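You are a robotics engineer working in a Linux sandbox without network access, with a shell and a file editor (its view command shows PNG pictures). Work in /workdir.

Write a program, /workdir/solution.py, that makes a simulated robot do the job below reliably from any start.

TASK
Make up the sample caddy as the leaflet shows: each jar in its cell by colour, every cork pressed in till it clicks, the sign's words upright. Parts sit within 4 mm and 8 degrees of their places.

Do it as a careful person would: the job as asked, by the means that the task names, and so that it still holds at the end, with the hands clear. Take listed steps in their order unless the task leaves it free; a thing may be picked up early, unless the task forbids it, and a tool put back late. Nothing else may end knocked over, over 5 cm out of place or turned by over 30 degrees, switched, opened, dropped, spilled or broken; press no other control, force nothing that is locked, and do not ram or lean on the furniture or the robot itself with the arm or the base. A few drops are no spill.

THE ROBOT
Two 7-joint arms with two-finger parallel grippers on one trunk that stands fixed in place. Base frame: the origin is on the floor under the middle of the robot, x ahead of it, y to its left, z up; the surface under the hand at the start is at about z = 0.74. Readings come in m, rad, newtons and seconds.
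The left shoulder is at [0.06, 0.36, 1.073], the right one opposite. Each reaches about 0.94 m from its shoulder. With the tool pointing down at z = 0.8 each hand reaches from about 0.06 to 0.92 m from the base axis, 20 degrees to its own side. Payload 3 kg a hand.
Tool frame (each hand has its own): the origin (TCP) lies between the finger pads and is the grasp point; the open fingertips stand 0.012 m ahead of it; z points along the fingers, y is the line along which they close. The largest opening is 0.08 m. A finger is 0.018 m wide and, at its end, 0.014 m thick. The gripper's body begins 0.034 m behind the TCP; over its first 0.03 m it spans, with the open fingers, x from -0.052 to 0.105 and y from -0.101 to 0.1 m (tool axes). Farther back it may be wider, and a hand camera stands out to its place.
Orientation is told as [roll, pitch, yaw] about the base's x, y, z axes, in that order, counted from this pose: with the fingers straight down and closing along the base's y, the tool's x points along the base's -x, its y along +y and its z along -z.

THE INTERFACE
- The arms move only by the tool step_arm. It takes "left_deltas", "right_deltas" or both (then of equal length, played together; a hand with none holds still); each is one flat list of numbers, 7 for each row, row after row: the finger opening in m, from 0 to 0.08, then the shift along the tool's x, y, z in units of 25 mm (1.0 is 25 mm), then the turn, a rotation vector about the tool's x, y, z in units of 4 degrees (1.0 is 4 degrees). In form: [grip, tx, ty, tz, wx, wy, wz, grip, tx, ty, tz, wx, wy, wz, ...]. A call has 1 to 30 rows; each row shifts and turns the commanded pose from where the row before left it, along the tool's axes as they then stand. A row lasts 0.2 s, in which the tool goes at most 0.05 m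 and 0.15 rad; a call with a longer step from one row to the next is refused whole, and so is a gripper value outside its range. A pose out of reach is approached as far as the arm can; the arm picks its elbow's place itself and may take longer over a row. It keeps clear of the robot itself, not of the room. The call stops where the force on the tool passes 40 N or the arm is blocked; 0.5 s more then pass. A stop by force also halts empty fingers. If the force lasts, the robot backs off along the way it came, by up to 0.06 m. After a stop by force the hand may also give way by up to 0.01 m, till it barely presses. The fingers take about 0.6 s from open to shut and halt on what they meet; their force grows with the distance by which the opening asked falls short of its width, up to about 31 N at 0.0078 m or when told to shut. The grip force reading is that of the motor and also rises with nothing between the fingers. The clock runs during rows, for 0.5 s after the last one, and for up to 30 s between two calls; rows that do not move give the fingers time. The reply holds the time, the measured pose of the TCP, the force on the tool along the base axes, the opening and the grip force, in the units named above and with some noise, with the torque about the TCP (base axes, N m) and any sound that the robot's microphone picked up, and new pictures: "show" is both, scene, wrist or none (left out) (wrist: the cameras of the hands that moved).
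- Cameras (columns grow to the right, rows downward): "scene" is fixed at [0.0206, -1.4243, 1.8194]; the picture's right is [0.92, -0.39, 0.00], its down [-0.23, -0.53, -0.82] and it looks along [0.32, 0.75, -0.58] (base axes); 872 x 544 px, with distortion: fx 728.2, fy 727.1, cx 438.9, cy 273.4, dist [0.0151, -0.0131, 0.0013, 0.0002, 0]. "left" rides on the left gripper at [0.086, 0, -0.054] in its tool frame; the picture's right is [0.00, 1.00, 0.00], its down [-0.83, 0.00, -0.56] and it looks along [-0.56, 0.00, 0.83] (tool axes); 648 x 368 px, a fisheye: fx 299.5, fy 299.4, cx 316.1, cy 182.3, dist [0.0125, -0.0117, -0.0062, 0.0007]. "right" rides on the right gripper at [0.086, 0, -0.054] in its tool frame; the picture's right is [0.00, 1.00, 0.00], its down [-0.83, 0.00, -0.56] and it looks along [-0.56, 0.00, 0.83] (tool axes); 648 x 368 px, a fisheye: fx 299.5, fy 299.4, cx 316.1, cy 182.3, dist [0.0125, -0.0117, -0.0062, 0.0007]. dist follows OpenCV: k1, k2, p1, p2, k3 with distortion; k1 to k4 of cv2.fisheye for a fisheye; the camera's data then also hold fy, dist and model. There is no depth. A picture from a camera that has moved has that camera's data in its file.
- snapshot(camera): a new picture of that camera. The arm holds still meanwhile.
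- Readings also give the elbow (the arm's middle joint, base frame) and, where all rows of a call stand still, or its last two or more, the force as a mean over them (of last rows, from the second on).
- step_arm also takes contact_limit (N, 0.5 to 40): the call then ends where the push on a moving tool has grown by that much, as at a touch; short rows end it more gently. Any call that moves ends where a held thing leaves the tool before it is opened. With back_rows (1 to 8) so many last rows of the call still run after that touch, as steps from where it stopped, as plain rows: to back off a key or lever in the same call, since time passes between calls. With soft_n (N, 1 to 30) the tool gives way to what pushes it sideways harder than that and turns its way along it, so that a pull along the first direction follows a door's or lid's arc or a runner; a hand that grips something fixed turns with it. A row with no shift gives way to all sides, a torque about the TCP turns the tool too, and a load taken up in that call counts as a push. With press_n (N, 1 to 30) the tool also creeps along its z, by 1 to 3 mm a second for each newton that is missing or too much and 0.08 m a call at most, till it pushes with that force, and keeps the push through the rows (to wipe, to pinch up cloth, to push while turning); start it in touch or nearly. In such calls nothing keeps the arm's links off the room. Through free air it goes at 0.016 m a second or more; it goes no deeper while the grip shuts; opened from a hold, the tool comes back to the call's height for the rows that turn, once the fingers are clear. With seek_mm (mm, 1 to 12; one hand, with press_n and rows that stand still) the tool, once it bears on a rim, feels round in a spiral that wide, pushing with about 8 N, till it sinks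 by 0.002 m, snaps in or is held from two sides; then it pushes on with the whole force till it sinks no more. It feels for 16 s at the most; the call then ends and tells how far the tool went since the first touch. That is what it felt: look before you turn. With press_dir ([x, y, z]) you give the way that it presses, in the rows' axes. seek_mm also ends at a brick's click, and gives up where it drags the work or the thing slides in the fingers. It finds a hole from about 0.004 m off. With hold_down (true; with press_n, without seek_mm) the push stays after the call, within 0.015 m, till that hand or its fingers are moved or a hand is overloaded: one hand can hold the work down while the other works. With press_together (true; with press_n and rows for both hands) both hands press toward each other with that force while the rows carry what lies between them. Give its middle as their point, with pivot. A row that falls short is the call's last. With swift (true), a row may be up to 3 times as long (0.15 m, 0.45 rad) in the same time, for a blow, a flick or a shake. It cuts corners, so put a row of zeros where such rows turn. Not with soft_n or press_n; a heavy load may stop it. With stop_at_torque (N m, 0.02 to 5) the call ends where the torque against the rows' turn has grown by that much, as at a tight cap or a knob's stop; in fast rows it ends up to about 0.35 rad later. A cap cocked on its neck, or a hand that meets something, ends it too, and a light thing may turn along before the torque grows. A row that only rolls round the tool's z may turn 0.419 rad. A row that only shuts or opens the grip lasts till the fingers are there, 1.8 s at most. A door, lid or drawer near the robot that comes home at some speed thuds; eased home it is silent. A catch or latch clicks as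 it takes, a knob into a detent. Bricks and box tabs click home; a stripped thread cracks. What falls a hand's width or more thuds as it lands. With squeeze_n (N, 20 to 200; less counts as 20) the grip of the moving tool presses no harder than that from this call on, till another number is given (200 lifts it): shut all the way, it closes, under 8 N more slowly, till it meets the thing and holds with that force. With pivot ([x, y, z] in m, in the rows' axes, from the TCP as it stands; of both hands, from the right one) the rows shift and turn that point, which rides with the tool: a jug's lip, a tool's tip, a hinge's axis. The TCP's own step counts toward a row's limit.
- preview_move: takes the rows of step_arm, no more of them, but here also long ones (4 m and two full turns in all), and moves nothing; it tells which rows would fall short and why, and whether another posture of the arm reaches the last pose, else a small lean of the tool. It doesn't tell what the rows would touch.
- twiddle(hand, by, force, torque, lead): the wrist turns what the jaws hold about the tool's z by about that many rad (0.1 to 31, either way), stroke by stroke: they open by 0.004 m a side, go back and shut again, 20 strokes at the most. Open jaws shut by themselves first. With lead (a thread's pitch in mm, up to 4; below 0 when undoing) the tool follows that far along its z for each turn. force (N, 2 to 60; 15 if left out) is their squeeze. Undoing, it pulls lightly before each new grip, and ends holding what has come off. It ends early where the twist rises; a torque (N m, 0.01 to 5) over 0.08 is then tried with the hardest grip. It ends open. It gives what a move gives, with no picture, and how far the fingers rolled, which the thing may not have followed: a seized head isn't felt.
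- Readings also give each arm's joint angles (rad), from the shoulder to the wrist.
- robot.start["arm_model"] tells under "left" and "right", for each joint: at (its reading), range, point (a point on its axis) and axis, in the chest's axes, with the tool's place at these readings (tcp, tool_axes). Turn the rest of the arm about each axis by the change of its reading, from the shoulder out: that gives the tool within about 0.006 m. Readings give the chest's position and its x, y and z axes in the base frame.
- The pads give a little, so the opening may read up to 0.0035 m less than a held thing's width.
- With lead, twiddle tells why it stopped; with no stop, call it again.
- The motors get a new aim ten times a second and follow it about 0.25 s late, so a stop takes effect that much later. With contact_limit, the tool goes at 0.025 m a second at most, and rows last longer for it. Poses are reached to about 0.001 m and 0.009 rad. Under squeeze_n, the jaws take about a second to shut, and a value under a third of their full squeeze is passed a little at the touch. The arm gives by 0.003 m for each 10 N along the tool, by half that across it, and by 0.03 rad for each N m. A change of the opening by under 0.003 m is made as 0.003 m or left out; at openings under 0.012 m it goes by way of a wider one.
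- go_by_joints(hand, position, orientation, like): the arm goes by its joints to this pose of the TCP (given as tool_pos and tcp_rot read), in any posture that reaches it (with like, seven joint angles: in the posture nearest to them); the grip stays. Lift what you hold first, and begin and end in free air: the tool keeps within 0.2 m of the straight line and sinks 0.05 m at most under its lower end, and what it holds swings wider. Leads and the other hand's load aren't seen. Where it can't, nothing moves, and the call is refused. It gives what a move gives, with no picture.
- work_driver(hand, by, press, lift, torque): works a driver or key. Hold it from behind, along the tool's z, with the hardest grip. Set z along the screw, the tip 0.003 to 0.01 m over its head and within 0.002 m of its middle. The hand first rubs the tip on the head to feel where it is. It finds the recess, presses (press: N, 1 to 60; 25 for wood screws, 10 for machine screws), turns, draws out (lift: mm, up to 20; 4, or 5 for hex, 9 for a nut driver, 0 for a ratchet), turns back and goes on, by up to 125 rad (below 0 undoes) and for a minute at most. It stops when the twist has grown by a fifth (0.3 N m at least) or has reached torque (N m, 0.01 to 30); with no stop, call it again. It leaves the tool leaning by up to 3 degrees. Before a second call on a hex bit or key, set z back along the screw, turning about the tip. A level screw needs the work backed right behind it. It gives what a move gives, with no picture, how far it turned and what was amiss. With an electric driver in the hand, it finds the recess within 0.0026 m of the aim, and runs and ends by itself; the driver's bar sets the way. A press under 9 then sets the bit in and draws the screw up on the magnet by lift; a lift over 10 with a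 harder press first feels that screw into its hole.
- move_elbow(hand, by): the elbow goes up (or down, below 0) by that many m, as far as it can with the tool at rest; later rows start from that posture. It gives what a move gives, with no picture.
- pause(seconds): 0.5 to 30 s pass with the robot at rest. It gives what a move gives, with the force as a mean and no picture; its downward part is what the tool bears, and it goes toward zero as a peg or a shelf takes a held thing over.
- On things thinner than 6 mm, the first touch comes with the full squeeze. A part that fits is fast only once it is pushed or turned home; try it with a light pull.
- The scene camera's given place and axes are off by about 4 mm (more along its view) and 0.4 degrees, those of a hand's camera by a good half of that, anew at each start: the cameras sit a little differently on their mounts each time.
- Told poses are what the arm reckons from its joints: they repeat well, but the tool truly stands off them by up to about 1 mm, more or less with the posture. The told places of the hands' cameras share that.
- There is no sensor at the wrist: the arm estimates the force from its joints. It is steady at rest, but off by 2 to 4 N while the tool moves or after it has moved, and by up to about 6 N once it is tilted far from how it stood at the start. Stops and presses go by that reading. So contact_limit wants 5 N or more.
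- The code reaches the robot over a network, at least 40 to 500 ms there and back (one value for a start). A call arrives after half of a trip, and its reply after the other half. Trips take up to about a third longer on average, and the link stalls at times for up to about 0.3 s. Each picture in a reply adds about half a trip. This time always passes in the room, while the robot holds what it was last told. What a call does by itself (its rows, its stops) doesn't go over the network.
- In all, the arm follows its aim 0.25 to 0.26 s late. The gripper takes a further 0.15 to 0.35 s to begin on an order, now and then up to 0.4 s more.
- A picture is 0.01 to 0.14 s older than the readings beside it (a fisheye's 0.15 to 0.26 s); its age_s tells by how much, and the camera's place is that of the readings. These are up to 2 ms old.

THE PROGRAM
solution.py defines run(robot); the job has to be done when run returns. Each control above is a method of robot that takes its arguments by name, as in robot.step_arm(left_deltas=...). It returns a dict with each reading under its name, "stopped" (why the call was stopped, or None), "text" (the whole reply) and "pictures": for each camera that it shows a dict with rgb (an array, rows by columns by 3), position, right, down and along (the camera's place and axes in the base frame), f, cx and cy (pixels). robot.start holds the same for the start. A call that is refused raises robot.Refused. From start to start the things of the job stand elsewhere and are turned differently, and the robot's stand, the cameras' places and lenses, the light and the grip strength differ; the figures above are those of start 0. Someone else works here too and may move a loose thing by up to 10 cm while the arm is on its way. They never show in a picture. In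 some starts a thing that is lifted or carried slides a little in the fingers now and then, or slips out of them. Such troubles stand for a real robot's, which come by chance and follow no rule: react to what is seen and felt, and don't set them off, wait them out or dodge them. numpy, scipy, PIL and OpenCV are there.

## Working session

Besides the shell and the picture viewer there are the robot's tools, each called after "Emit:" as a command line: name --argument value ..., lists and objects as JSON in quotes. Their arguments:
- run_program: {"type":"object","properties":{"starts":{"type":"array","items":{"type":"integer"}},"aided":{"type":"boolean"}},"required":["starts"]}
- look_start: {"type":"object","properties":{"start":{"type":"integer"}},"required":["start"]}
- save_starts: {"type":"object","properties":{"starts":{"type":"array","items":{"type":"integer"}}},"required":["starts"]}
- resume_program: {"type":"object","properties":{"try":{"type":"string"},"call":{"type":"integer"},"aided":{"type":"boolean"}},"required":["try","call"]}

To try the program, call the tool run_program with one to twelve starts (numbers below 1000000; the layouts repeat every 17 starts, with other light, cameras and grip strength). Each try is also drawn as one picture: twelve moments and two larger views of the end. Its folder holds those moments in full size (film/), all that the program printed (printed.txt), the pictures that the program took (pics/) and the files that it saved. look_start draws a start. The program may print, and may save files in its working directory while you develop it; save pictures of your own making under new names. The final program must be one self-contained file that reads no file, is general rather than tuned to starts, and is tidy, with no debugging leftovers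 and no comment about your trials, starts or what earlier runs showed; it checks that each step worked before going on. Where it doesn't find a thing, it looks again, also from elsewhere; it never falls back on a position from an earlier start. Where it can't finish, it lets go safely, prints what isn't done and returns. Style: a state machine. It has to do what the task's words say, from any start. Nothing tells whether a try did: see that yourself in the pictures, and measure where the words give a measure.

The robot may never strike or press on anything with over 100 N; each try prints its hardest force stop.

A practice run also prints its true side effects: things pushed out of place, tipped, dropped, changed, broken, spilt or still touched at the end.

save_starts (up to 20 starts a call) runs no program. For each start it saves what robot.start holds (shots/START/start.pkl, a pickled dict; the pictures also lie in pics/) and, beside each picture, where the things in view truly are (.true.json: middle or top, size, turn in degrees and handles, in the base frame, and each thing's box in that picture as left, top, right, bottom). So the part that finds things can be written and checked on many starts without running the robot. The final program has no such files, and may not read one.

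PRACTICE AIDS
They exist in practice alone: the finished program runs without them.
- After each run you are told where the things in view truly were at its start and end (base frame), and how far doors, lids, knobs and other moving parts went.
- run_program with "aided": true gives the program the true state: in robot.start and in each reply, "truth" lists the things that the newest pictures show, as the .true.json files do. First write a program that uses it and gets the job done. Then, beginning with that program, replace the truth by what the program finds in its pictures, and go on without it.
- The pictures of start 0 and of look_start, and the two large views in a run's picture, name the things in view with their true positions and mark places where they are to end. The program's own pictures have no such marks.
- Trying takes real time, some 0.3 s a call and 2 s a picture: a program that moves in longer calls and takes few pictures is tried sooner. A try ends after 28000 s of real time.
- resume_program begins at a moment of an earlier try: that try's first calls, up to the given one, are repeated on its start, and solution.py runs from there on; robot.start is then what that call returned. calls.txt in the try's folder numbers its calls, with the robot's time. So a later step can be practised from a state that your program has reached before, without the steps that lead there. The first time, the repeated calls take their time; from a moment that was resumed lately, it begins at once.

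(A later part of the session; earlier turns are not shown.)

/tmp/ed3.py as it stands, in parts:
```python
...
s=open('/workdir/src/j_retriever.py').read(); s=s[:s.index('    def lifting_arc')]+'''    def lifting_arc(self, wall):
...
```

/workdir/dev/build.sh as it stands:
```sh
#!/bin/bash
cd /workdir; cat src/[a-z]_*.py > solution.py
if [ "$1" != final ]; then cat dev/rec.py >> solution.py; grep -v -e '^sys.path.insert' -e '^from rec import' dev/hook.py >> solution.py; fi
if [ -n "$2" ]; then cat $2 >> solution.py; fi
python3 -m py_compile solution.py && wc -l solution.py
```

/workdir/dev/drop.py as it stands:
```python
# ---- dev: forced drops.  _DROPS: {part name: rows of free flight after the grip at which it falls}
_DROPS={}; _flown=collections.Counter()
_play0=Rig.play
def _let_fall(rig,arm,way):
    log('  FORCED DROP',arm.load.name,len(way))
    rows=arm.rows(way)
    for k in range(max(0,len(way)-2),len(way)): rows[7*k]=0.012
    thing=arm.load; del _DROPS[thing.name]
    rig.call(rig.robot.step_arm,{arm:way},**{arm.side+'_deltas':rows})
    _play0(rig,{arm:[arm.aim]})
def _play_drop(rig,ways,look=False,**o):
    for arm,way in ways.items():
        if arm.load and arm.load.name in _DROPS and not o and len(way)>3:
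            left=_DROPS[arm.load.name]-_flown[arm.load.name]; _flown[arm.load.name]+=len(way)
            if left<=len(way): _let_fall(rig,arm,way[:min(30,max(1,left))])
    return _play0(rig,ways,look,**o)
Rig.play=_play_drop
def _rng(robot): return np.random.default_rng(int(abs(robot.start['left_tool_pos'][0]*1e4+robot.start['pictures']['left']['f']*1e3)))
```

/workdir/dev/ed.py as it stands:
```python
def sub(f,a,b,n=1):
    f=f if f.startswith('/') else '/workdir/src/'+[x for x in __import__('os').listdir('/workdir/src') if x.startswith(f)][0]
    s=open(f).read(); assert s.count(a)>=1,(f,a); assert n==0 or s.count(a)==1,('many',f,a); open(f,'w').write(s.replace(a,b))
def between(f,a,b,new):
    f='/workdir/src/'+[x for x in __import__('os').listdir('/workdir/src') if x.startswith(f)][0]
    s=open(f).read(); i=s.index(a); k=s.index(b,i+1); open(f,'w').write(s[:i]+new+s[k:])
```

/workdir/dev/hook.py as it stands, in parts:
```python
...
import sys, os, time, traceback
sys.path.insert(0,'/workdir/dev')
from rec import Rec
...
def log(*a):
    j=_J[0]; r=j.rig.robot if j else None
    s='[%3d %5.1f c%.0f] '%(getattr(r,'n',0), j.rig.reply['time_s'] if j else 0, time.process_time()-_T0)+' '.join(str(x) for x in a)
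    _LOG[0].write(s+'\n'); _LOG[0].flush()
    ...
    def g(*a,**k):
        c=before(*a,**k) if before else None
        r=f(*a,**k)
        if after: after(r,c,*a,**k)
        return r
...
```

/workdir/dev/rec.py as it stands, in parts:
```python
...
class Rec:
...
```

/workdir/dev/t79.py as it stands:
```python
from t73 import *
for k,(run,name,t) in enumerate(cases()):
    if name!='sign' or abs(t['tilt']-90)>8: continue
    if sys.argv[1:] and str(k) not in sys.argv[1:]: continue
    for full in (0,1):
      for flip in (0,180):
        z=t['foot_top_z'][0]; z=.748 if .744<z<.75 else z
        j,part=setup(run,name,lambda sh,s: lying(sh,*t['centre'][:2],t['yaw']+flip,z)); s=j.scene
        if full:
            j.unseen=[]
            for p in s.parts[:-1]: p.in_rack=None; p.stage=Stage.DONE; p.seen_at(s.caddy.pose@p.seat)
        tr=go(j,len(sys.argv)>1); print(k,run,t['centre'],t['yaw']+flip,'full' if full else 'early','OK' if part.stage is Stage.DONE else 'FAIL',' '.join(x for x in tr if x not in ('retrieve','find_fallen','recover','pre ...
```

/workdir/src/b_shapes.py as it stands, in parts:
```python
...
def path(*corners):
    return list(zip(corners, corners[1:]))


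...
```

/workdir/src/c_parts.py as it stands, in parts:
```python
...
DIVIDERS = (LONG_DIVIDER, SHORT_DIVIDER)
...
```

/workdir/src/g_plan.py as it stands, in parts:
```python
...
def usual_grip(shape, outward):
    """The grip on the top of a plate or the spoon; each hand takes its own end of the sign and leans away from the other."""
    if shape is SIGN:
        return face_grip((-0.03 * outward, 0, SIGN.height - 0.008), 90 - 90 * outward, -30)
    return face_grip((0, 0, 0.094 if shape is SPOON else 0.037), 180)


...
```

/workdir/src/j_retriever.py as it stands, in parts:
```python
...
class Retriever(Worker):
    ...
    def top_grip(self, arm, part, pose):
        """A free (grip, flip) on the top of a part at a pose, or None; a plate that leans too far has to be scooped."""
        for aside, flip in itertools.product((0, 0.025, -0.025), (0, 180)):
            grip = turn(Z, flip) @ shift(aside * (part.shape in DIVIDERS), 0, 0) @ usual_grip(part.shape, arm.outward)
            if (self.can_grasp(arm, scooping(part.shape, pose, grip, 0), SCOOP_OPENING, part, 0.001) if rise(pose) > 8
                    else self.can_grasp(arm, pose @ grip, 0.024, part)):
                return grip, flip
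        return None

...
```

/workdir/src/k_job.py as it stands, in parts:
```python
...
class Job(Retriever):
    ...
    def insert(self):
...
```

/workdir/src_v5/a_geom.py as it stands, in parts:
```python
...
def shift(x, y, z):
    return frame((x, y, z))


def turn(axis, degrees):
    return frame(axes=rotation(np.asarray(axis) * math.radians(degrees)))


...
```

```bash
cd /workdir/dev; cat > /tmp/p.py <<'EOF'
import sys; sys.path.insert(0,'/workdir/dev')
from ed import *
sub('j_','''        for aside, flip in itertools.product((0, 0.025, -0.025), (0, 180)):
            grip = turn(Z, flip) @ shift(aside * (part.shape in DIVIDERS), 0, 0) @ usual_grip(part.shape, arm.outward)
            if (self''','''        usual = usual_grip(part.shape, arm.outward)
        others = [shift(aside, 0, 0) @ usual for aside in (0.025, -0.025)] if part.shape in DIVIDERS else [usual @ turn(Y, 15)]
        for plain, flip in itertools.product([usual] + others, (0, 180)):
            grip = turn(Z, flip) @ plain
            if (self''')
EOF
python3 /tmp/p.py; python3 t79.py 3 6 20| grep "^[0-9]" | cut -c1-190
cat > x6.py <<'EOF'
# ---- dev: random forced drops in the real state machine
Job.TIME_LIMIT=2000
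def run(robot):
    _LOG[0]=open('log.txt','w'); g=_rng(robot); full=g.random()<_FULL
    j=Job(Rec(robot,None)); _J[0]=j; s=j.scene
    if full:
        _DROPS['spoon']=int(g.integers(3,16)); un=Job.unrack; late=[int(g.integers(2,15))]
        def unrack(j):
            if j.part is s.spoon and late: _flown['sign']=0; _DROPS['sign']=late.pop()
            return un(j)
        Job.unrack=unrack
    else:
        j.given_up|=set(s.corks)|set(s.jars.values())
        _DROPS[s.dividers[g.integers(3)].name]=int(g.integers(1,16)); _DROPS['sign']=int(g.integers(1,40))
        if g.random()<.5: _DROPS['spoon']=int(g.integers(1,16))
        Job.TIME_LIMIT=1400
    log('PLAN',full,_DROPS); print('full' if full else 'short',_DROPS)
    try: j.run()
    except Exception:
        log(traceback.format_exc()); print('EXC',traceback.format_exc().splitlines()[-1][:200])
    log('END')
_FULL=.3
EOF
cat drop.py x6.py > /tmp/x.py; bash build.sh dev /tmp/x.py
```

```text
3 019_start120 [0.39, 0.388, 0.741] -60.0 early OK tip_up drag tip_up insert
3 019_start120 [0.39, 0.388, 0.741] 120.0 early OK tip_up drag tip_up insert
3 019_start120 [0.39, 0.388, 0.741] -60.0 full OK tip_up drag tip_up drag tip_up drag tip_up insert
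3 019_start120 [0.39, 0.388, 0.741] 120.0 full OK tip_up drag tip_up insert
6 019_start121 [0.389, 0.385, 0.741] -60.0 early OK tip_up drag tip_up insert
6 019_start121 [0.389, 0.385, 0.741] 120.0 early OK tip_up drag tip_up insert
6 019_start121 [0.389, 0.385, 0.741] -60.0 full OK tip_up drag tip_up drag tip_up drag tip_up drag !the sign offers no grip tip_up insert
6 019_start121 [0.389, 0.385, 0.741] 120.0 full OK tip_up drag tip_up insert
20 019_start126 [0.498, 0.449, 0.741] -60.0 early OK tip_up drag tip_up insert
20 019_start126 [0.498, 0.449, 0.741] 120.0 early OK tip_up drag tip_up insert
20 019_start126 [0.498, 0.449, 0.741] -60.0 full OK tip_up drag tip_up insert
20 019_start126 [0.498, 0.449, 0.741] 120.0 full OK tip_up drag tip_up insert
2705 solution.py
```

Emit:
run_program --starts '[140,141,142,143,144,145,146,147,148,149,150,151]' --aided true

```text
start 140: the program ran to its end; ended at 1458 s after 452 calls; force stops 2, the hardest at 40 N; side effects: none; picture: runs/029_start140/film.png
truly, at the start (base frame, m): sample caddy middle [0.763, 0.05, 0.762], turned 167.0 degrees; long divider middle [0.841, -0.172, 0.768], turned -90.0 degrees; short divider middle [0.796, -0.172, 0.768], turned -90.0 degrees; short divider middle [0.751, -0.172, 0.768], turned -90.0 degrees; sample jar middle [0.634, 0.38, 0.778], turned -81.0 degrees; sample jar middle [0.809, 0.474, 0.778], turned 23.0 degrees; sample jar middle [0.727, 0.555, 0.761], turned 172.0 degrees; sample jar middle [0.801, 0.268, 0.778], turned -90.0 degrees; sample jar middle [0.594, 0.266, 0.778], turned -113.0 degrees; sample jar middle [0.821, 0.38, 0.778], turned 34.0 degrees; sample spoon middle [0.836, -0.322, 0.802], turned -90.0 degrees; header sign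 middle [0.886, -0.172, 0.805], turned -90.0 degrees; cork stopper middle [0.42, -0.154, 0.751], turned -174.0 degrees; cork stopper middle [0.551, -0.003, 0.751], turned 147.0 degrees; cork stopper middle [0.892, -0.368, 0.759], turned -153.0 degrees; cork stopper middle [0.655, -0.111, 0.759], turned 50.0 degrees
truly, at the end (base frame, m): sample caddy middle [0.395, 0.02, 0.762], turned -91.0 degrees; long divider middle [0.387, 0.037, 0.774], turned -91.0 degrees; short divider middle [0.387, 0.012, 0.774], turned 179.0 degrees; short divider middle [0.388, 0.061, 0.774], turned 179.0 degrees; sample jar middle [0.414, 0.086, 0.784], turned -86.0 degrees; sample jar middle [0.413, 0.037, 0.784], turned 25.0 degrees; sample jar middle [0.413, -0.012, 0.784], turned 100.0 degrees; sample jar middle [0.364, 0.086, 0.784], turned -98.0 degrees; sample jar middle [0.364, 0.037, 0.784], turned -113.0 degrees; sample jar middle [0.363, -0.012, 0.784], turned 33.0 degrees; sample spoon middle [0.387, -0.06, 0.808], turned -110.0 degrees; header sign middle [0.451, 0.036, 0.811], turned -91.0 degrees; cork stopper middle [0.413, -0.012, 0.816], turned -175.0 degrees; cork stopper middle [0.413, 0.037, 0.816], turned 147.0 degrees; cork stopper middle [0.414, 0.086, 0.816], turned -152.0 degrees; cork stopper middle [0.363, -0.012, 0.816], turned 51.0 degrees
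full {'spoon': 5}

start 141: the program ran to its end; ended at 1134 s after 397 calls; force stops 0; side effects: none; picture: runs/029_start141/film.png
truly, at the start (base frame, m): sample caddy middle [0.714, 0.015, 0.762], turned -33.0 degrees; long divider middle [0.791, -0.222, 0.768], turned -90.0 degrees; short divider middle [0.746, -0.222, 0.768], turned -90.0 degrees; short divider middle [0.701, -0.222, 0.768], turned -90.0 degrees; sample jar middle [0.598, 0.286, 0.778], turned -26.0 degrees; sample jar middle [0.741, 0.454, 0.778], turned 84.0 degrees; sample jar middle [0.624, 0.45, 0.778], turned 85.0 degrees; sample jar middle [0.8, 0.214, 0.778], turned -100.0 degrees; sample jar middle [0.625, 0.164, 0.778], turned 96.0 degrees; sample jar middle [0.801, 0.28, 0.778], turned 12.0 degrees; sample spoon middle [0.786, -0.372, 0.802], turned -90.0 degrees; header sign middle [0.836, -0.222, 0.805], turned -90.0 degrees; cork stopper middle [0.608, -0.293, 0.759], turned -142.0 degrees; cork stopper middle [0.626, -0.139, 0.759], turned -7.0 degrees; cork stopper middle [0.884, -0.381, 0.756], turned -93.0 degrees; cork stopper middle [0.511, -0.177, 0.751], turned 86.0 degrees
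truly, at the end (base frame, m): sample caddy middle [0.4, 0.021, 0.762], turned -90.0 degrees; long divider middle [0.392, 0.037, 0.774], turned -90.0 degrees; short divider middle [0.392, 0.012, 0.774], turned -180.0 degrees; short divider middle [0.392, 0.061, 0.774], turned -180.0 degrees; sample jar middle [0.416, 0.087, 0.784], turned -25.0 degrees; sample jar middle [0.418, 0.037, 0.784], turned 85.0 degrees; sample jar middle [0.417, -0.011, 0.784], turned 98.0 degrees; sample jar middle [0.368, 0.087, 0.784], turned -100.0 degrees; sample jar middle [0.369, 0.036, 0.784], turned 97.0 degrees; sample jar middle [0.368, -0.012, 0.784], turned 14.0 degrees; sample spoon middle [0.38, -0.111, 0.745], turned 59.0 degrees; header sign middle [0.456, 0.037, 0.811], turned -90.0 degrees; cork stopper middle [0.369, 0.036, 0.816], turned -140.0 degrees; cork stopper middle [0.368, -0.012, 0.816], turned -7.0 degrees; cork stopper middle [0.368, 0.087, 0.816], turned -106.0 degrees; cork stopper middle [0.417, -0.011, 0.816], turned 123.0 degrees
full {'spoon': 13}
Giving up: the spoon offers no grip.
Not done: spoon

start 142: the program ran to its end; ended at 1631 s after 479 calls; force stops 0; side effects: none; picture: runs/029_start142/film.png
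truly, at the start (base frame, m): sample caddy middle [0.729, 0.013, 0.762], turned 171.0 degrees; long divider middle [0.791, -0.222, 0.768], turned -90.0 degrees; short divider middle [0.746, -0.222, 0.768], turned -90.0 degrees; short divider middle [0.701, -0.222, 0.768], turned -90.0 degrees; sample jar middle [0.611, 0.322, 0.778], turned 35.0 degrees; sample jar middle [0.796, 0.505, 0.761], turned -177.0 degrees; sample jar middle [0.665, 0.395, 0.778], turned -36.0 degrees; sample jar middle [0.758, 0.186, 0.778], turned -54.0 degrees; sample jar middle [0.663, 0.237, 0.778], turned 8.0 degrees; sample jar middle [0.818, 0.313, 0.778], turned 161.0 degrees; sample spoon middle [0.786, -0.372, 0.802], turned -90.0 degrees; header sign middle [0.836, -0.222, 0.805], turned -90.0 degrees; cork stopper middle [0.893, -0.42, 0.756], turned 111.0 degrees; cork stopper middle [0.578, -0.382, 0.759], turned -85.0 degrees; cork stopper middle [0.704, -0.344, 0.759], turned 79.0 degrees; cork stopper middle [0.567, 0.031, 0.751], turned -24.0 degrees
truly, at the end (base frame, m): sample caddy middle [0.401, 0.019, 0.762], turned -90.0 degrees; long divider middle [0.394, 0.035, 0.774], turned -90.0 degrees; short divider middle [0.394, 0.01, 0.774], turned -180.0 degrees; short divider middle [0.393, 0.059, 0.774], turned -180.0 degrees; sample jar middle [0.419, 0.084, 0.784], turned 36.0 degrees; sample jar middle [0.419, 0.035, 0.784], turned 56.0 degrees; sample jar middle [0.419, -0.014, 0.784], turned -35.0 degrees; sample jar middle [0.369, 0.084, 0.784], turned -55.0 degrees; sample jar middle [0.371, 0.034, 0.784], turned 7.0 degrees; sample jar middle [0.369, -0.015, 0.784], turned 161.0 degrees; sample spoon middle [0.45, -0.123, 0.745], turned -98.0 degrees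; header sign middle [0.501, 0.066, 0.768], turned -90.0 degrees; cork stopper middle [0.369, 0.084, 0.816], turned 165.0 degrees; cork stopper middle [0.371, 0.034, 0.816], turned -85.0 degrees; cork stopper middle [0.369, -0.015, 0.816], turned 64.0 degrees; cork stopper middle [0.419, 0.035, 0.816], turned -24.0 degrees
full {'spoon': 11}
Giving up: the spoon offers no grip.
Giving up: the caddy is not where it was.
Not done: spoon, sign

start 143: the program ran to its end; ended at 1293 s after 457 calls; force stops 0; side effects: none; picture: runs/029_start143/film.png
truly, at the start (base frame, m): sample caddy middle [0.765, -0.029, 0.762], turned -109.0 degrees; long divider middle [0.841, -0.272, 0.768], turned -90.0 degrees; short divider middle [0.796, -0.272, 0.768], turned -90.0 degrees; short divider middle [0.751, -0.272, 0.768], turned -90.0 degrees; sample jar middle [0.639, 0.321, 0.778], turned 51.0 degrees; sample jar middle [0.859, 0.372, 0.778], turned 98.0 degrees; sample jar middle [0.667, 0.462, 0.77], turned 165.0 degrees; sample jar middle [0.785, 0.165, 0.778], turned -64.0 degrees; sample jar middle [0.64, 0.166, 0.778], turned 89.0 degrees; sample jar middle [0.801, 0.258, 0.778], turned -90.0 degrees; sample spoon middle [0.836, -0.422, 0.802], turned -90.0 degrees; header sign middle [0.886, -0.272, 0.805], turned -90.0 degrees; cork stopper middle [0.52, -0.345, 0.751], turned -130.0 degrees; cork stopper middle [0.541, -0.255, 0.751], turned 123.0 degrees; cork stopper middle [0.594, -0.11, 0.751], turned 93.0 degrees; cork stopper middle [0.847, -0.503, 0.751], turned -150.0 degrees
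truly, at the end (base frame, m): sample caddy middle [0.397, 0.02, 0.762], turned -89.0 degrees; long divider middle [0.389, 0.036, 0.774], turned -89.0 degrees; short divider middle [0.389, 0.012, 0.774], turned -179.0 degrees; short divider middle [0.388, 0.061, 0.774], turned -179.0 degrees; sample jar middle [0.413, 0.087, 0.784], turned 51.0 degrees; sample jar middle [0.415, 0.038, 0.784], turned 99.0 degrees; sample jar middle [0.416, -0.012, 0.784], turned 166.0 degrees; sample jar middle [0.364, 0.085, 0.784], turned -60.0 degrees; sample jar middle [0.365, 0.036, 0.784], turned 89.0 degrees; sample jar middle [0.366, -0.013, 0.784], turned -89.0 degrees; sample spoon middle [0.391, -0.06, 0.808], turned 48.0 degrees; header sign middle [0.451, 0.038, 0.811], turned -89.0 degrees; cork stopper middle [0.413, 0.087, 0.816], turned -176.0 degrees; cork stopper middle [0.415, 0.038, 0.816], turned 73.0 degrees; cork stopper middle [0.365, 0.036, 0.816], turned 79.0 degrees; cork stopper middle [0.366, -0.013, 0.816], turned -132.0 degrees
full {'spoon': 5}

start 144: the program ran to its end; ended at 1520 s after 358 calls; force stops 10, the hardest at 40 N; side effects: none; picture: runs/029_start144/film.png
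truly, at the start (base frame, m): sample caddy middle [0.751, 0.069, 0.762], turned 145.0 degrees; long divider middle [0.841, -0.172, 0.768], turned -90.0 degrees; short divider middle [0.796, -0.172, 0.768], turned -90.0 degrees; short divider middle [0.751, -0.172, 0.768], turned -90.0 degrees; sample jar middle [0.613, 0.378, 0.778], turned -132.0 degrees; sample jar middle [0.806, 0.479, 0.778], turned 77.0 degrees; sample jar middle [0.686, 0.53, 0.77], turned 64.0 degrees; sample jar middle [0.788, 0.306, 0.778], turned 48.0 degrees; sample jar middle [0.608, 0.27, 0.778], turned -136.0 degrees; sample jar middle [0.833, 0.386, 0.778], turned -60.0 degrees; sample spoon middle [0.836, -0.322, 0.802], turned -90.0 degrees; header sign middle [0.886, -0.172, 0.805], turned -90.0 degrees; cork stopper middle [0.583, 0.006, 0.751], turned 45.0 degrees; cork stopper middle [0.599, -0.324, 0.759], turned -124.0 degrees; cork stopper middle [0.609, -0.109, 0.759], turned -11.0 degrees; cork stopper middle [0.688, -0.162, 0.759], turned -22.0 degrees
truly, at the end (base frame, m): sample caddy middle [0.387, -0.328, 0.762], turned 92.0 degrees; long divider middle [0.395, -0.343, 0.774], turned 92.0 degrees; short divider middle [0.801, -0.209, 0.768], turned -68.0 degrees; short divider middle [0.602, -0.205, 0.749], turned -154.0 degrees; sample jar middle [0.613, 0.378, 0.778], turned -132.0 degrees; sample jar middle [0.806, 0.479, 0.778], turned 77.0 degrees; sample jar middle [0.686, 0.53, 0.77], turned 64.0 degrees; sample jar middle [0.788, 0.306, 0.778], turned 48.0 degrees; sample jar middle [0.608, 0.27, 0.778], turned -136.0 degrees; sample jar middle [0.833, 0.386, 0.778], turned -60.0 degrees; sample spoon middle [0.895, -0.332, 0.802], turned -67.0 degrees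; header sign middle [0.388, 0.268, 0.741], turned 90.0 degrees; cork stopper middle [0.613, -0.003, 0.751], turned 69.0 degrees; cork stopper middle [0.677, -0.423, 0.759], turned -102.0 degrees; cork stopper middle [0.614, -0.235, 0.759], turned 33.0 degrees; cork stopper middle [0.698, -0.239, 0.759], turned 0.0 degrees
short {'first short divider': 12, 'sign': 16}
Not done: first short divider, second short divider, red jar, yellow jar, green jar, blue jar, orange jar, purple jar, cork of the red jar, cork of the yellow jar, cork of the green jar, cork of the blue jar, cork of the orange jar, cork of the purple jar, spoon, sign

start 145: the program ran to its end; ended at 1179 s after 275 calls; force stops 0; side effects: none; picture: runs/029_start145/film.png
truly, at the start (base frame, m): sample caddy middle [0.746, -0.032, 0.762], turned -90.0 degrees; long divider middle [0.841, -0.272, 0.768], turned -90.0 degrees; short divider middle [0.796, -0.272, 0.768], turned -90.0 degrees; short divider middle [0.751, -0.272, 0.768], turned -90.0 degrees; sample jar middle [0.625, 0.254, 0.778], turned 167.0 degrees; sample jar middle [0.8, 0.399, 0.778], turned -17.0 degrees; sample jar middle [0.67, 0.467, 0.77], turned 172.0 degrees; sample jar middle [0.829, 0.146, 0.778], turned 63.0 degrees; sample jar middle [0.73, 0.165, 0.778], turned 111.0 degrees; sample jar middle [0.846, 0.242, 0.778], turned -138.0 degrees; sample spoon middle [0.836, -0.422, 0.802], turned -90.0 degrees; header sign middle [0.886, -0.272, 0.805], turned -90.0 degrees; cork stopper middle [0.673, -0.297, 0.759], turned -19.0 degrees; cork stopper middle [0.865, -0.044, 0.751], turned -156.0 degrees; cork stopper middle [0.562, -0.122, 0.751], turned -117.0 degrees; cork stopper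 middle [0.683, -0.533, 0.751], turned -9.0 degrees
truly, at the end (base frame, m): sample caddy middle [0.377, -0.57, 0.762], turned 16.0 degrees; long divider middle [0.44, -0.426, 0.741], turned 16.0 degrees; short divider middle [0.467, -0.347, 0.744], turned -123.0 degrees; short divider middle [0.468, -0.28, 0.741], turned -120.0 degrees; sample jar middle [0.625, 0.254, 0.778], turned 167.0 degrees; sample jar middle [0.8, 0.399, 0.778], turned -17.0 degrees; sample jar middle [0.67, 0.467, 0.77], turned 172.0 degrees; sample jar middle [0.829, 0.146, 0.778], turned 63.0 degrees; sample jar middle [0.73, 0.165, 0.778], turned 111.0 degrees; sample jar middle [0.846, 0.242, 0.778], turned -138.0 degrees; sample spoon middle [0.444, -0.204, 0.794], turned -120.0 degrees; header sign middle [0.499, 0.446, 0.741], turned -60.0 degrees; cork stopper middle [0.628, -0.299, 0.759], turned -19.0 degrees; cork stopper middle [0.865, -0.044, 0.751], turned -156.0 degrees; cork stopper middle [0.562, -0.122, 0.751], turned -117.0 degrees; cork stopper middle [0.683, -0.533, 0.751], turned -9.0 degrees
short {'long divider': 15, 'sign': 38}
Giving up: the long divider offers no grip.
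Giving up: the caddy is not found.
Giving up: the caddy is not found.
Giving up: the caddy is not found.
Giving up: the caddy is not found.
Giving up: 0.09169999999999999 is not a number from 0 to 0.08.
Not done: long divider, first short divider, second short divider, red jar, yellow jar, green jar, blue jar, orange jar, purple jar, cork of the red jar, cork of the yellow jar, cork of the green jar, cork of the blue jar, cork of the orange jar, cork of the purple jar, spoon, sign

start 146: the program ran to its end; ended at 1483 s after 365 calls; force stops 0; side effects: none; picture: runs/029_start146/film.png
truly, at the start (base frame, m): sample caddy middle [0.721, 0.005, 0.762], turned -98.0 degrees; long divider middle [0.791, -0.222, 0.768], turned -90.0 degrees; short divider middle [0.746, -0.222, 0.768], turned -90.0 degrees; short divider middle [0.701, -0.222, 0.768], turned -90.0 degrees; sample jar middle [0.58, 0.273, 0.778], turned -90.0 degrees; sample jar middle [0.771, 0.376, 0.778], turned 26.0 degrees; sample jar middle [0.587, 0.384, 0.778], turned -150.0 degrees; sample jar middle [0.777, 0.238, 0.778], turned 67.0 degrees; sample jar middle [0.609, 0.204, 0.778], turned 20.0 degrees; sample jar middle [0.751, 0.308, 0.778], turned -90.0 degrees; sample spoon middle [0.786, -0.372, 0.802], turned -90.0 degrees; header sign middle [0.836, -0.222, 0.805], turned -90.0 degrees; cork stopper middle [0.926, -0.236, 0.751], turned -51.0 degrees; cork stopper middle [0.775, -0.436, 0.755], turned -140.0 degrees; cork stopper middle [0.907, -0.324, 0.751], turned 38.0 degrees; cork stopper middle [0.729, -0.336, 0.759], turned -3.0 degrees
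truly, at the end (base frame, m): sample caddy middle [0.385, -0.315, 0.763], turned 89.0 degrees; long divider middle [0.393, -0.331, 0.775], turned 89.0 degrees; short divider middle [0.389, -0.355, 0.796], turned 178.0 degrees; sample jar middle [0.594, 0.266, 0.778], turned -88.0 degrees; sample jar middle [0.781, 0.377, 0.778], turned 28.0 degrees; sample jar middle [0.597, 0.376, 0.778], turned -147.0 degrees; sample jar middle [0.792, 0.239, 0.778], turned 69.0 degrees; sample jar middle [0.626, 0.198, 0.778], turned 22.0 degrees; sample jar middle [0.764, 0.308, 0.778], turned -88.0 degrees; sample spoon middle [0.482, -0.448, 0.745], turned 88.0 degrees; header sign middle [0.481, 0.204, 0.741], turned -80.0 degrees; cork stopper middle [0.926, -0.236, 0.751], turned -51.0 degrees; cork stopper middle [0.803, -0.486, 0.756], turned -164.0 degrees; cork stopper middle [0.908, -0.324, 0.751], turned 38.0 degrees; cork stopper middle [0.769, -0.363, 0.759], turned 14.0 degrees; cork stopper middle [0.598, -0.042, 0.751], turned -111.0 degrees
short {'first short divider': 12, 'sign': 35, 'spoon': 10}
Giving up: the caddy is not where it was.
Giving up: 0.0899 is not a number from 0 to 0.08.
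Giving up: the caddy is not where it was.
Not done: first short divider, second short divider, red jar, yellow jar, green jar, blue jar, orange jar, purple jar, cork of the red jar, cork of the yellow jar, cork of the green jar, cork of the blue jar, cork of the orange jar, cork of the purple jar, spoon, sign

start 147: the program ran to its end; ended at 1424 s after 326 calls; force stops 1, the hardest at 40 N; side effects: none; picture: runs/029_start147/film.png
truly, at the start (base frame, m): sample caddy middle [0.709, 0.06, 0.762], turned -5.0 degrees; long divider middle [0.841, -0.222, 0.768], turned -90.0 degrees; short divider middle [0.796, -0.222, 0.768], turned -90.0 degrees; short divider middle [0.751, -0.222, 0.768], turned -90.0 degrees; sample jar middle [0.647, 0.377, 0.778], turned -122.0 degrees; sample jar middle [0.854, 0.44, 0.778], turned 133.0 degrees; sample jar middle [0.628, 0.472, 0.775], turned -163.0 degrees; sample jar middle [0.792, 0.18, 0.778], turned -97.0 degrees; sample jar middle [0.61, 0.277, 0.778], turned 101.0 degrees; sample jar middle [0.811, 0.31, 0.778], turned 83.0 degrees; sample spoon middle [0.836, -0.372, 0.802], turned -90.0 degrees; header sign middle [0.886, -0.222, 0.805], turned -90.0 degrees; cork stopper middle [0.771, -0.402, 0.759], turned 70.0 degrees; cork stopper middle [0.547, -0.224, 0.751], turned 116.0 degrees; cork stopper middle [0.794, -0.47, 0.751], turned -32.0 degrees; cork stopper middle [0.568, 0.124, 0.751], turned 167.0 degrees
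truly, at the end (base frame, m): sample caddy middle [0.402, 0.022, 0.762], turned -90.0 degrees; long divider middle [0.394, 0.039, 0.774], turned -90.0 degrees; short divider middle [0.395, 0.014, 0.774], turned -180.0 degrees; short divider middle [0.395, 0.063, 0.774], turned 0.0 degrees; sample jar middle [0.647, 0.377, 0.778], turned -122.0 degrees; sample jar middle [0.854, 0.44, 0.778], turned 133.0 degrees; sample jar middle [0.628, 0.472, 0.775], turned -163.0 degrees; sample jar middle [0.792, 0.18, 0.778], turned -97.0 degrees; sample jar middle [0.61, 0.277, 0.778], turned 101.0 degrees; sample jar middle [0.811, 0.31, 0.778], turned 83.0 degrees; sample spoon middle [0.606, -0.123, 0.751], turned -153.0 degrees; header sign middle [0.518, -0.072, 0.765], turned -87.0 degrees; cork stopper middle [0.776, -0.407, 0.759], turned 72.0 degrees; cork stopper middle [0.516, -0.225, 0.751], turned 116.0 degrees; cork stopper middle [0.794, -0.47, 0.751], turned -32.0 degrees; cork stopper middle [0.568, 0.124, 0.751], turned 167.0 degrees
short {'first short divider': 15, 'sign': 13, 'spoon': 10}
Giving up: the spoon is not found.
Not done: red jar, yellow jar, green jar, blue jar, orange jar, purple jar, cork of the red jar, cork of the yellow jar, cork of the green jar, cork of the blue jar, cork of the orange jar, cork of the purple jar, spoon, sign

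start 148: the program ran to its end; ended at 1008 s after 374 calls; force stops 0; side effects: none; picture: runs/029_start148/film.png
truly, at the start (base frame, m): sample caddy middle [0.76, 0.041, 0.762], turned -15.0 degrees; long divider middle [0.841, -0.172, 0.768], turned -90.0 degrees; short divider middle [0.796, -0.172, 0.768], turned -90.0 degrees; short divider middle [0.751, -0.172, 0.768], turned -90.0 degrees; sample jar middle [0.611, 0.335, 0.778], turned -60.0 degrees; sample jar middle [0.801, 0.506, 0.778], turned 24.0 degrees; sample jar middle [0.63, 0.485, 0.778], turned -54.0 degrees; sample jar middle [0.787, 0.276, 0.778], turned -117.0 degrees; sample jar middle [0.644, 0.261, 0.778], turned 2.0 degrees; sample jar middle [0.814, 0.357, 0.778], turned -157.0 degrees; sample spoon middle [0.836, -0.322, 0.802], turned -90.0 degrees; header sign middle [0.886, -0.172, 0.805], turned -90.0 degrees; cork stopper middle [0.588, -0.262, 0.759], turned 7.0 degrees; cork stopper middle [0.78, -0.439, 0.751], turned 173.0 degrees; cork stopper middle [0.591, -0.213, 0.759], turned -99.0 degrees; cork stopper middle [0.58, 0.119, 0.751], turned -10.0 degrees
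truly, at the end (base frame, m): sample caddy middle [0.401, 0.018, 0.762], turned -90.0 degrees; long divider middle [0.394, 0.034, 0.774], turned -90.0 degrees; short divider middle [0.393, 0.01, 0.774], turned -180.0 degrees; short divider middle [0.393, 0.058, 0.774], turned -180.0 degrees; sample jar middle [0.419, 0.084, 0.784], turned -60.0 degrees; sample jar middle [0.419, 0.033, 0.784], turned 24.0 degrees; sample jar middle [0.419, -0.015, 0.784], turned -55.0 degrees; sample jar middle [0.37, 0.083, 0.784], turned -118.0 degrees; sample jar middle [0.371, 0.034, 0.784], turned 4.0 degrees; sample jar middle [0.37, -0.016, 0.784], turned -156.0 degrees; sample spoon middle [0.394, -0.062, 0.808], turned -124.0 degrees; header sign middle [0.457, 0.034, 0.811], turned -90.0 degrees; cork stopper middle [0.37, 0.083, 0.816], turned 8.0 degrees; cork stopper middle [0.37, -0.016, 0.816], turned 173.0 degrees; cork stopper middle [0.371, 0.034, 0.816], turned -96.0 degrees; cork stopper middle [0.419, -0.015, 0.816], turned -10.0 degrees
full {'spoon': 9}

start 149: the program ran to its end; ended at 1533 s after 454 calls; force stops 0; side effects: none; picture: runs/029_start149/film.png
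truly, at the start (base frame, m): sample caddy middle [0.707, 0.112, 0.762], turned 49.0 degrees; long divider middle [0.791, -0.122, 0.768], turned -90.0 degrees; short divider middle [0.746, -0.122, 0.768], turned -90.0 degrees; short divider middle [0.701, -0.122, 0.768], turned -90.0 degrees; sample jar middle [0.532, 0.363, 0.778], turned -5.0 degrees; sample jar middle [0.751, 0.498, 0.778], turned -90.0 degrees; sample jar middle [0.554, 0.54, 0.778], turned 77.0 degrees; sample jar middle [0.762, 0.286, 0.778], turned -55.0 degrees; sample jar middle [0.688, 0.344, 0.778], turned -94.0 degrees; sample jar middle [0.749, 0.42, 0.778], turned 52.0 degrees; sample spoon middle [0.786, -0.272, 0.802], turned -90.0 degrees; header sign middle [0.836, -0.122, 0.805], turned -90.0 degrees; cork stopper middle [0.621, -0.246, 0.759], turned -17.0 degrees; cork stopper middle [0.623, -0.317, 0.759], turned -49.0 degrees; cork stopper middle [0.489, -0.026, 0.751], turned 119.0 degrees; cork stopper middle [0.488, 0.188, 0.751], turned -175.0 degrees
truly, at the end (base frame, m): sample caddy middle [0.386, 0.027, 0.762], turned -90.0 degrees; long divider middle [0.378, 0.043, 0.774], turned -90.0 degrees; short divider middle [0.378, 0.018, 0.774], turned -180.0 degrees; short divider middle [0.378, 0.067, 0.774], turned -180.0 degrees; sample jar middle [0.404, 0.093, 0.784], turned -5.0 degrees; sample jar middle [0.404, 0.042, 0.784], turned -95.0 degrees; sample jar middle [0.405, -0.006, 0.784], turned 60.0 degrees; sample jar middle [0.355, 0.093, 0.784], turned -64.0 degrees; sample jar middle [0.353, 0.044, 0.784], turned -92.0 degrees; sample jar middle [0.355, -0.005, 0.784], turned 50.0 degrees; sample spoon middle [0.378, -0.054, 0.808], turned -107.0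 degrees; header sign middle [0.425, 0.196, 0.741], turned -97.0 degrees; cork stopper middle [0.355, -0.005, 0.816], turned -17.0 degrees; cork stopper middle [0.404, 0.093, 0.816], turned -49.0 degrees; cork stopper middle [0.405, -0.006, 0.816], turned 87.0 degrees; cork stopper middle [0.404, 0.042, 0.816], turned 170.0 degrees
full {'spoon': 3}
Giving up: the sign cannot be moved.
Not done: sign

start 150: the program ran to its end; ended at 927 s after 208 calls; force stops 2, the hardest at 40 N; side effects: none; picture: runs/029_start150/film.png
truly, at the start (base frame, m): sample caddy middle [0.735, 0.118, 0.762], turned -74.0 degrees; long divider middle [0.791, -0.122, 0.768], turned -90.0 degrees; short divider middle [0.746, -0.122, 0.768], turned -90.0 degrees; short divider middle [0.701, -0.122, 0.768], turned -90.0 degrees; sample jar middle [0.548, 0.415, 0.778], turned 167.0 degrees; sample jar middle [0.727, 0.493, 0.778], turned 133.0 degrees; sample jar middle [0.574, 0.504, 0.778], turned 23.0 degrees; sample jar middle [0.785, 0.311, 0.778], turned -143.0 degrees; sample jar middle [0.589, 0.089, 0.77], turned 135.0 degrees; sample jar middle [0.751, 0.408, 0.778], turned -90.0 degrees; sample spoon middle [0.786, -0.272, 0.802], turned -90.0 degrees; header sign middle [0.836, -0.122, 0.805], turned -90.0 degrees; cork stopper middle [0.717, -0.225, 0.759], turned 71.0 degrees; cork stopper middle [0.564, 0.023, 0.751], turned -74.0 degrees; cork stopper middle [0.783, -0.387, 0.751], turned 86.0 degrees; cork stopper middle [0.556, -0.371, 0.751], turned 4.0 degrees
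truly, at the end (base frame, m): sample caddy middle [0.484, 0.027, 0.762], turned -151.0 degrees; long divider middle [0.494, 0.041, 0.774], turned -151.0 degrees; short divider middle [0.554, -0.054, 0.749], turned -170.0 degrees; short divider middle [0.516, 0.053, 0.774], turned 119.0 degrees; sample jar middle [0.548, 0.415, 0.778], turned 167.0 degrees; sample jar middle [0.727, 0.493, 0.778], turned 133.0 degrees; sample jar middle [0.574, 0.504, 0.778], turned 23.0 degrees; sample jar middle [0.785, 0.311, 0.778], turned -143.0 degrees; sample jar middle [0.614, 0.063, 0.77], turned 174.0 degrees; sample jar middle [0.751, 0.408, 0.778], turned -90.0 degrees; sample spoon middle [0.488, -0.088, 0.768], turned -162.0 degrees; header sign middle [0.53, 0.179, 0.766], turned -74.0 degrees; cork stopper middle [0.716, -0.226, 0.759], turned 71.0 degrees; cork stopper middle [0.585, -0.012, 0.751], turned -37.0 degrees; cork stopper middle [0.783, -0.387, 0.751], turned 86.0 degrees; cork stopper middle [0.556, -0.371, 0.751], turned 4.0 degrees
short {'second short divider': 9, 'sign': 36, 'spoon': 11}
Giving up: the caddy is not found.
Giving up: the caddy is not found.
Giving up: the caddy is not found.
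Not done: second short divider, red jar, yellow jar, green jar, blue jar, orange jar, purple jar, cork of the red jar, cork of the yellow jar, cork of the green jar, cork of the blue jar, cork of the orange jar, cork of the purple jar, spoon, sign

start 151: the program ran to its end; ended at 1043 s after 225 calls; force stops 1, the hardest at 40 N; side effects: none; picture: runs/029_start151/film.png
truly, at the start (base frame, m): sample caddy middle [0.746, 0.068, 0.762], turned -90.0 degrees; long divider middle [0.841, -0.172, 0.768], turned -90.0 degrees; short divider middle [0.796, -0.172, 0.768], turned -90.0 degrees; short divider middle [0.751, -0.172, 0.768], turned -90.0 degrees; sample jar middle [0.621, 0.423, 0.778], turned -155.0 degrees; sample jar middle [0.839, 0.47, 0.778], turned 104.0 degrees; sample jar middle [0.718, 0.476, 0.778], turned 52.0 degrees; sample jar middle [0.767, 0.216, 0.778], turned -52.0 degrees; sample jar middle [0.618, 0.228, 0.778], turned -40.0 degrees; sample jar middle [0.806, 0.387, 0.778], turned -91.0 degrees; sample spoon middle [0.836, -0.322, 0.802], turned -90.0 degrees; header sign middle [0.886, -0.172, 0.805], turned -90.0 degrees; cork stopper middle [0.776, -0.052, 0.756], turned -172.0 degrees; cork stopper middle [0.713, -0.156, 0.759], turned -113.0 degrees; cork stopper middle [0.583, 0.007, 0.751], turned -78.0 degrees; cork stopper middle [0.537, -0.076, 0.751], turned -80.0 degrees
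truly, at the end (base frame, m): sample caddy middle [0.4, 0.017, 0.762], turned -90.0 degrees; long divider middle [0.816, -0.176, 0.761], turned -90.0 degrees; short divider middle [0.392, 0.008, 0.774], turned -180.0 degrees; short divider middle [0.393, 0.057, 0.774], turned -180.0 degrees; sample jar middle [0.621, 0.423, 0.778], turned -155.0 degrees; sample jar middle [0.839, 0.47, 0.778], turned 104.0 degrees; sample jar middle [0.718, 0.476, 0.778], turned 52.0 degrees; sample jar middle [0.767, 0.216, 0.778], turned -52.0 degrees; sample jar middle [0.618, 0.228, 0.778], turned -40.0 degrees; sample jar middle [0.806, 0.387, 0.778], turned -91.0 degrees; sample spoon middle [0.392, -0.063, 0.808], turned 72.0 degrees; header sign middle [0.456, 0.033, 0.811], turned -90.0 degrees; cork stopper middle [0.776, -0.052, 0.756], turned -172.0 degrees; cork stopper middle [0.7, -0.155, 0.759], turned -118.0 degrees; cork stopper middle [0.583, 0.007, 0.751], turned -78.0 degrees; cork stopper middle [0.489, -0.078, 0.751], turned -80.0 degrees
short {'long divider': 3, 'sign': 4, 'spoon': 12}
Giving up: the long divider offers no grip.
Not done: long divider, red jar, yellow jar, green jar, blue jar, orange jar, purple jar, cork of the red jar, cork of the yellow jar, cork of the green jar, cork of the blue jar, cork of the orange jar, cork of the purple jar
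```

```bash
cd /workdir; cat dev/show.sh; for s in 144 146; do echo "=== $s"; grep "==\|TROUBLE\|FORCED\|see_fallen\|see_caddy\|PLAN" runs/029_start$s/log.txt | cut -c1-170 | head -70; done
```

```text
cut -c1-${2:-170} /workdir/runs/$1*/log.txt | sed 's/^\[ *\([0-9]*\) [^]]*\]/\1/' | sed 's/err \[[^]]*\] \[[^]]*\]//; s/j3 [-0-9.]*//' | grep -v -e '^ ' -e TEXT
=== 144
[  0   0.0 c0] PLAN False {'first short divider': 12, 'sign': 16}
[  0   0.0 c0] == survey 
[  4  14.1 c8] == bring_caddy 
[  6  28.8 c8]   see_caddy  | vs truth [-0.8 -2.0 0.0] tilt 0 yaw 145.0
[ 15  50.8 c8] == calibrate 
[ 22  81.2 c10] == fetch_rack 
[ 31 105.4 c10] == lift_sign 
[ 37 123.3 c11] == unrack long divider
[ 45 140.3 c11]   FORCED DROP sign 3
[ 47 143.2 c11] TROUBLE the sign has slipped out of the fingers
[ 47 143.2 c11] == recover long divider
[ 47 143.2 c11] == find_fallen sign
[ 50 154.0 c49]   see_fallen sign centre [530.9 64.5 741.5] lean 90 x-heading 100 top-heading 10  | vs truth [-4.1 1.5 0.5] tilt 90 yaw -85.0
[ 50 154.0 c57] == retrieve sign
[ 52 192.6 c57]   see_caddy  | vs truth [0.8 0.7 0.0] tilt 0 yaw -90.0
[ 52 192.6 c63]   see_fallen sign centre [535.6 62.4 741.5] lean 90 x-heading 95 top-heading 5  | vs truth [0.6 -0.6 0.5] tilt 90 yaw -85.0
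[ 52 192.6 c63] == tip_up sign
[ 52 192.6 c63] == drag sign
[ 57 215.1 c64] == retrieve sign
[ 59 224.6 c64]   see_caddy  | vs truth [0.6 0.6 0.0] tilt 0 yaw -90.0
[ 59 224.6 c71]   see_fallen sign centre [535.8 111.6 742.4] lean 90 x-heading 95 top-heading 5  | vs truth [0.8 -0.4 1.4] tilt 90 yaw -85.0
[ 59 224.6 c71] == tip_up sign
[ 59 224.6 c71] == drag sign
[ 64 248.6 c72] == retrieve sign
[ 66 258.1 c86]   see_fallen sign centre [576.4 111.4 741.5] lean 90 x-heading 92 top-heading 2  | vs truth [-8.6 0.4 0.5] tilt 90 yaw -85.0
[ 66 258.1 c86] == tip_up sign
[ 66 258.1 c86] == drag sign
[ 71 288.0 c87] == retrieve sign
[ 73 297.4 c87]   see_caddy  | vs truth [0.8 0.8 0.0] tilt 0 yaw -90.0
[ 73 297.4 c93]   see_fallen sign centre [537.0 110.6 742.5] lean 90 x-heading 95 top-heading 5  | vs truth [1.0 -0.4 1.5] tilt 90 yaw -85.0
[ 73 297.4 c93] == tip_up sign
[ 73 297.4 c93] == drag sign
[ 78 320.7 c94] == retrieve sign
[ 80 330.2 c99]   see_fallen sign centre [576.6 109.8 742.1] lean 90 x-heading 95 top-heading 5  | vs truth [-9.4 -1.2 1.1] tilt 90 yaw -85.0
[ 80 330.2 c99] TROUBLE the sign offers no grip
[ 80 330.2 c99] == recover sign
[ 81 337.4 c99] == retrieve sign
[ 83 346.1 c99]   see_caddy  | vs truth [0.6 1.0 0.0] tilt 0 yaw -90.0
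[ 83 346.1 c103]   see_fallen sign centre [576.6 110.0 742.1] lean 90 x-heading 95 top-heading 5  | vs truth [-9.4 -1.0 1.1] tilt 90 yaw -85.0
[ 83 346.1 c103] == tip_up sign
[ 83 346.1 c103] == drag sign
[ 88 367.8 c104] == retrieve sign
[ 90 377.1 c105]   see_caddy  | vs truth [0.7 0.6 0.0] tilt 0 yaw -90.0
[ 90 377.1 c111]   see_fallen sign centre [538.3 109.3 742.3] lean 90 x-heading 95 top-heading 5  | vs truth [1.3 -0.7 1.3] tilt 90 yaw -85.0
[ 90 377.1 c111] == tip_up sign
[ 90 377.1 c111] == drag sign
[ 95 401.3 c113] == retrieve sign
[ 97 410.8 c118]   see_fallen sign centre [577.4 109.0 741.9] lean 90 x-heading 95 top-heading 5  | vs truth [-9.6 -1.0 0.9] tilt 90 yaw -85.0
[ 97 410.8 c118] == tip_up sign
[ 97 410.8 c118] == drag sign
[102 433.4 c120] == retrieve sign
[104 442.6 c120]   see_caddy  | vs truth [0.8 0.5 0.0] tilt 0 yaw -90.0
[104 442.6 c127]   see_fallen sign centre [539.9 108.5 741.9] lean 89 x-heading 95 top-heading 5  | vs truth [0.9 -0.5 0.9] tilt 90 yaw -85.0
[104 442.6 c127] == tip_up sign
[104 442.6 c127] == drag sign
[109 467.0 c128] == retrieve sign
[111 476.5 c134]   see_fallen sign centre [578.4 106.4 741.5] lean 89 x-heading 95 top-heading 5  | vs truth [-9.6 -0.6 0.5] tilt 90 yaw -85.0
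[111 476.5 c134] TROUBLE the sign offers no grip
[111 476.5 c134] == recover sign
[112 484.5 c134] == retrieve sign
[114 493.1 c134]   see_caddy  | vs truth [0.6 0.8 0.0] tilt 0 yaw -90.0
[114 493.1 c138]   see_fallen sign centre [578.4 106.1 741.5] lean 89 x-heading 95 top-heading 5  | vs truth [-9.6 -0.9 0.5] tilt 90 yaw -85.0
[114 493.1 c138] == tip_up sign
[114 493.1 c138] == drag sign
[119 514.3 c139] == retrieve sign
[121 523.6 c139]   see_caddy  | vs truth [0.7 0.7 0.0] tilt 0 yaw -90.0
[121 523.6 c146]   see_fallen sign centre [540.0 106.8 741.3] lean 89 x-heading 95 top-heading 5  | vs truth [1.0 -0.2 0.3] tilt 90 yaw -85.0
[121 523.6 c146] == tip_up sign
[121 523.6 c146] == drag sign
[127 553.9 c147] == retrieve sign
=== 146
[  0   0.0 c0] PLAN False {'first short divider': 12, 'sign': 35, 'spoon': 10}
[  0   0.0 c0] == survey 
[  4  13.0 c7] == bring_caddy 
[  6  28.0 c8]   see_caddy  | vs truth [1.0 -1.1 0.0] tilt 0 yaw -98.0
[ 14  43.1 c8] == calibrate 
[ 21  71.2 c10] == fetch_rack 
[ 21  71.2 c10] == lift_sign 
[ 27  86.5 c10] == unrack long divider
[ 42 119.7 c11] == insert long divider
[ 43 124.2 c11]   see_caddy  | vs truth [0.7 0.6 0.0] tilt 0 yaw -90.0
[ 49 130.8 c11] == press long divider
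[ 50 132.6 c11]   see_caddy  | vs truth [0.6 0.6 0.0] tilt 0 yaw -90.0
[ 54 139.6 c11] == check long divider
[ 55 143.6 c11]   see_caddy  | vs truth [0.5 0.5 0.0] tilt 0 yaw -90.0
[ 55 143.6 c11] == unrack first short divider
[ 61 158.1 c11] == insert first short divider
[ 61 158.1 c12]   FORCED DROP first short divider 12
[ 63 162.7 c12] TROUBLE the first short divider has slipped out of the fingers
[ 63 162.7 c12] == recover first short divider
[ 64 165.3 c12] == find_fallen first short divider
[ 66 172.4 c23]   see_fallen first short divider centre [388.3 -54.9 789.5] lean 90 x-heading -180 top-heading 90 
[ 66 172.4 c32] == retrieve first short divider
[ 68 200.6 c32]   see_caddy  | vs truth [0.8 0.7 0.0] tilt 0 yaw -90.0
[ 68 200.6 c37]   see_fallen first short divider centre [385.6 -57.0 786.6] lean 90 x-heading 180 top-heading 90 
[ 68 200.6 c37] == lay_out first short divider
[ 77 226.8 c37] == retrieve first short divider
[ 79 233.4 c38] TROUBLE the caddy is not where it was
[ 79 233.4 c38] == recover first short divider
[ 82 244.2 c40] == retrieve first short divider
[ 84 254.6 c40]   see_caddy  | vs truth [0.1 10.7 0.0] tilt 0 yaw 91.0
[ 84 254.6 c45]   see_fallen first short divider centre [408.1 -74.0 787.7] lean 89 x-heading 0 top-heading -90 
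[ 84 254.6 c45] == lay_out first short divider
[ 89 269.6 c45] TROUBLE the first short divider has slipped out of the fingers
[ 89 269.6 c45] == recover first short divider
[ 90 272.2 c45] == find_fallen first short divider
[ 92 279.4 c58]   see_fallen first short divider centre [411.6 -77.2 785.5] lean 90 x-heading -0 top-heading -90 
[ 92 279.4 c66] == retrieve first short divider
[ 94 308.1 c66]   see_caddy  | vs truth [0.2 11.3 0.0] tilt 0 yaw 90.0
[ 94 308.1 c70]   see_fallen first short divider centre [411.4 -77.1 785.5] lean 90 x-heading 0 top-heading -90 
[ 94 308.1 c70] == lay_out first short divider
[103 331.0 c71] == retrieve first short divider
[108 341.3 c71] TROUBLE the caddy is not where it was
[108 341.3 c71] == recover first short divider
[111 351.9 c73] == retrieve first short divider
[113 362.2 c73]   see_caddy  | vs truth [0.5 11.4 -1.0] tilt 0 yaw 89.0
[113 362.2 c79]   see_fallen first short divider centre [398.0 -236.4 788.7] lean 90 x-heading -1 top-heading -91 
[113 362.2 c79] == lay_out first short divider
[119 379.0 c79] TROUBLE the first short divider did not come between the fingers
[119 379.0 c79] == recover first short divider
[120 381.5 c79] == find_fallen first short divider
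[122 386.9 c95]   see_fallen first short divider centre [397.4 -236.7 789.5] lean 90 x-heading 178 top-heading 88 
[122 386.9 c106] == retrieve first short divider
[124 421.0 c106]   see_caddy  | vs truth [0.5 1.3 -1.0] tilt 0 yaw 89.0
[124 421.0 c112]   see_fallen first short divider centre [397.6 -236.2 789.5] lean 90 x-heading 179 top-heading 89 
[124 421.0 c112] TROUBLE the first short divider offers no grip
[124 421.0 c112] == recover first short divider
[125 429.4 c112] == retrieve first short divider
[127 437.7 c112]   see_caddy  | vs truth [0.5 1.2 -1.0] tilt 0 yaw 89.0
[127 437.7 c118]   see_fallen first short divider centre [397.8 -236.4 789.5] lean 90 x-heading 179 top-heading 89 
[127 437.7 c118] == lay_out first short divider
[133 455.8 c119] TROUBLE the first short divider did not come between the fingers
[133 455.8 c119] == recover first short divider
[134 458.4 c119] == find_fallen first short divider
[136 468.2 c136]   see_fallen first short divider centre [399.4 -236.5 784.5] lean 87 x-heading 177 top-heading 87 
[136 468.2 c148] == retrieve first short divider
[138 505.1 c149]   see_caddy  | vs truth [0.6 1.0 -1.0] tilt 0 yaw 89.0
[138 505.1 c154]   see_fallen first short divider centre [399.3 -236.4 784.5] lean 87 x-heading 178 top-heading 88 
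[138 505.1 c154] == lay_out first short divider
[144 521.3 c154] TROUBLE the first short divider did not come between the fingers
[144 521.3 c154] == recover first short divider
```

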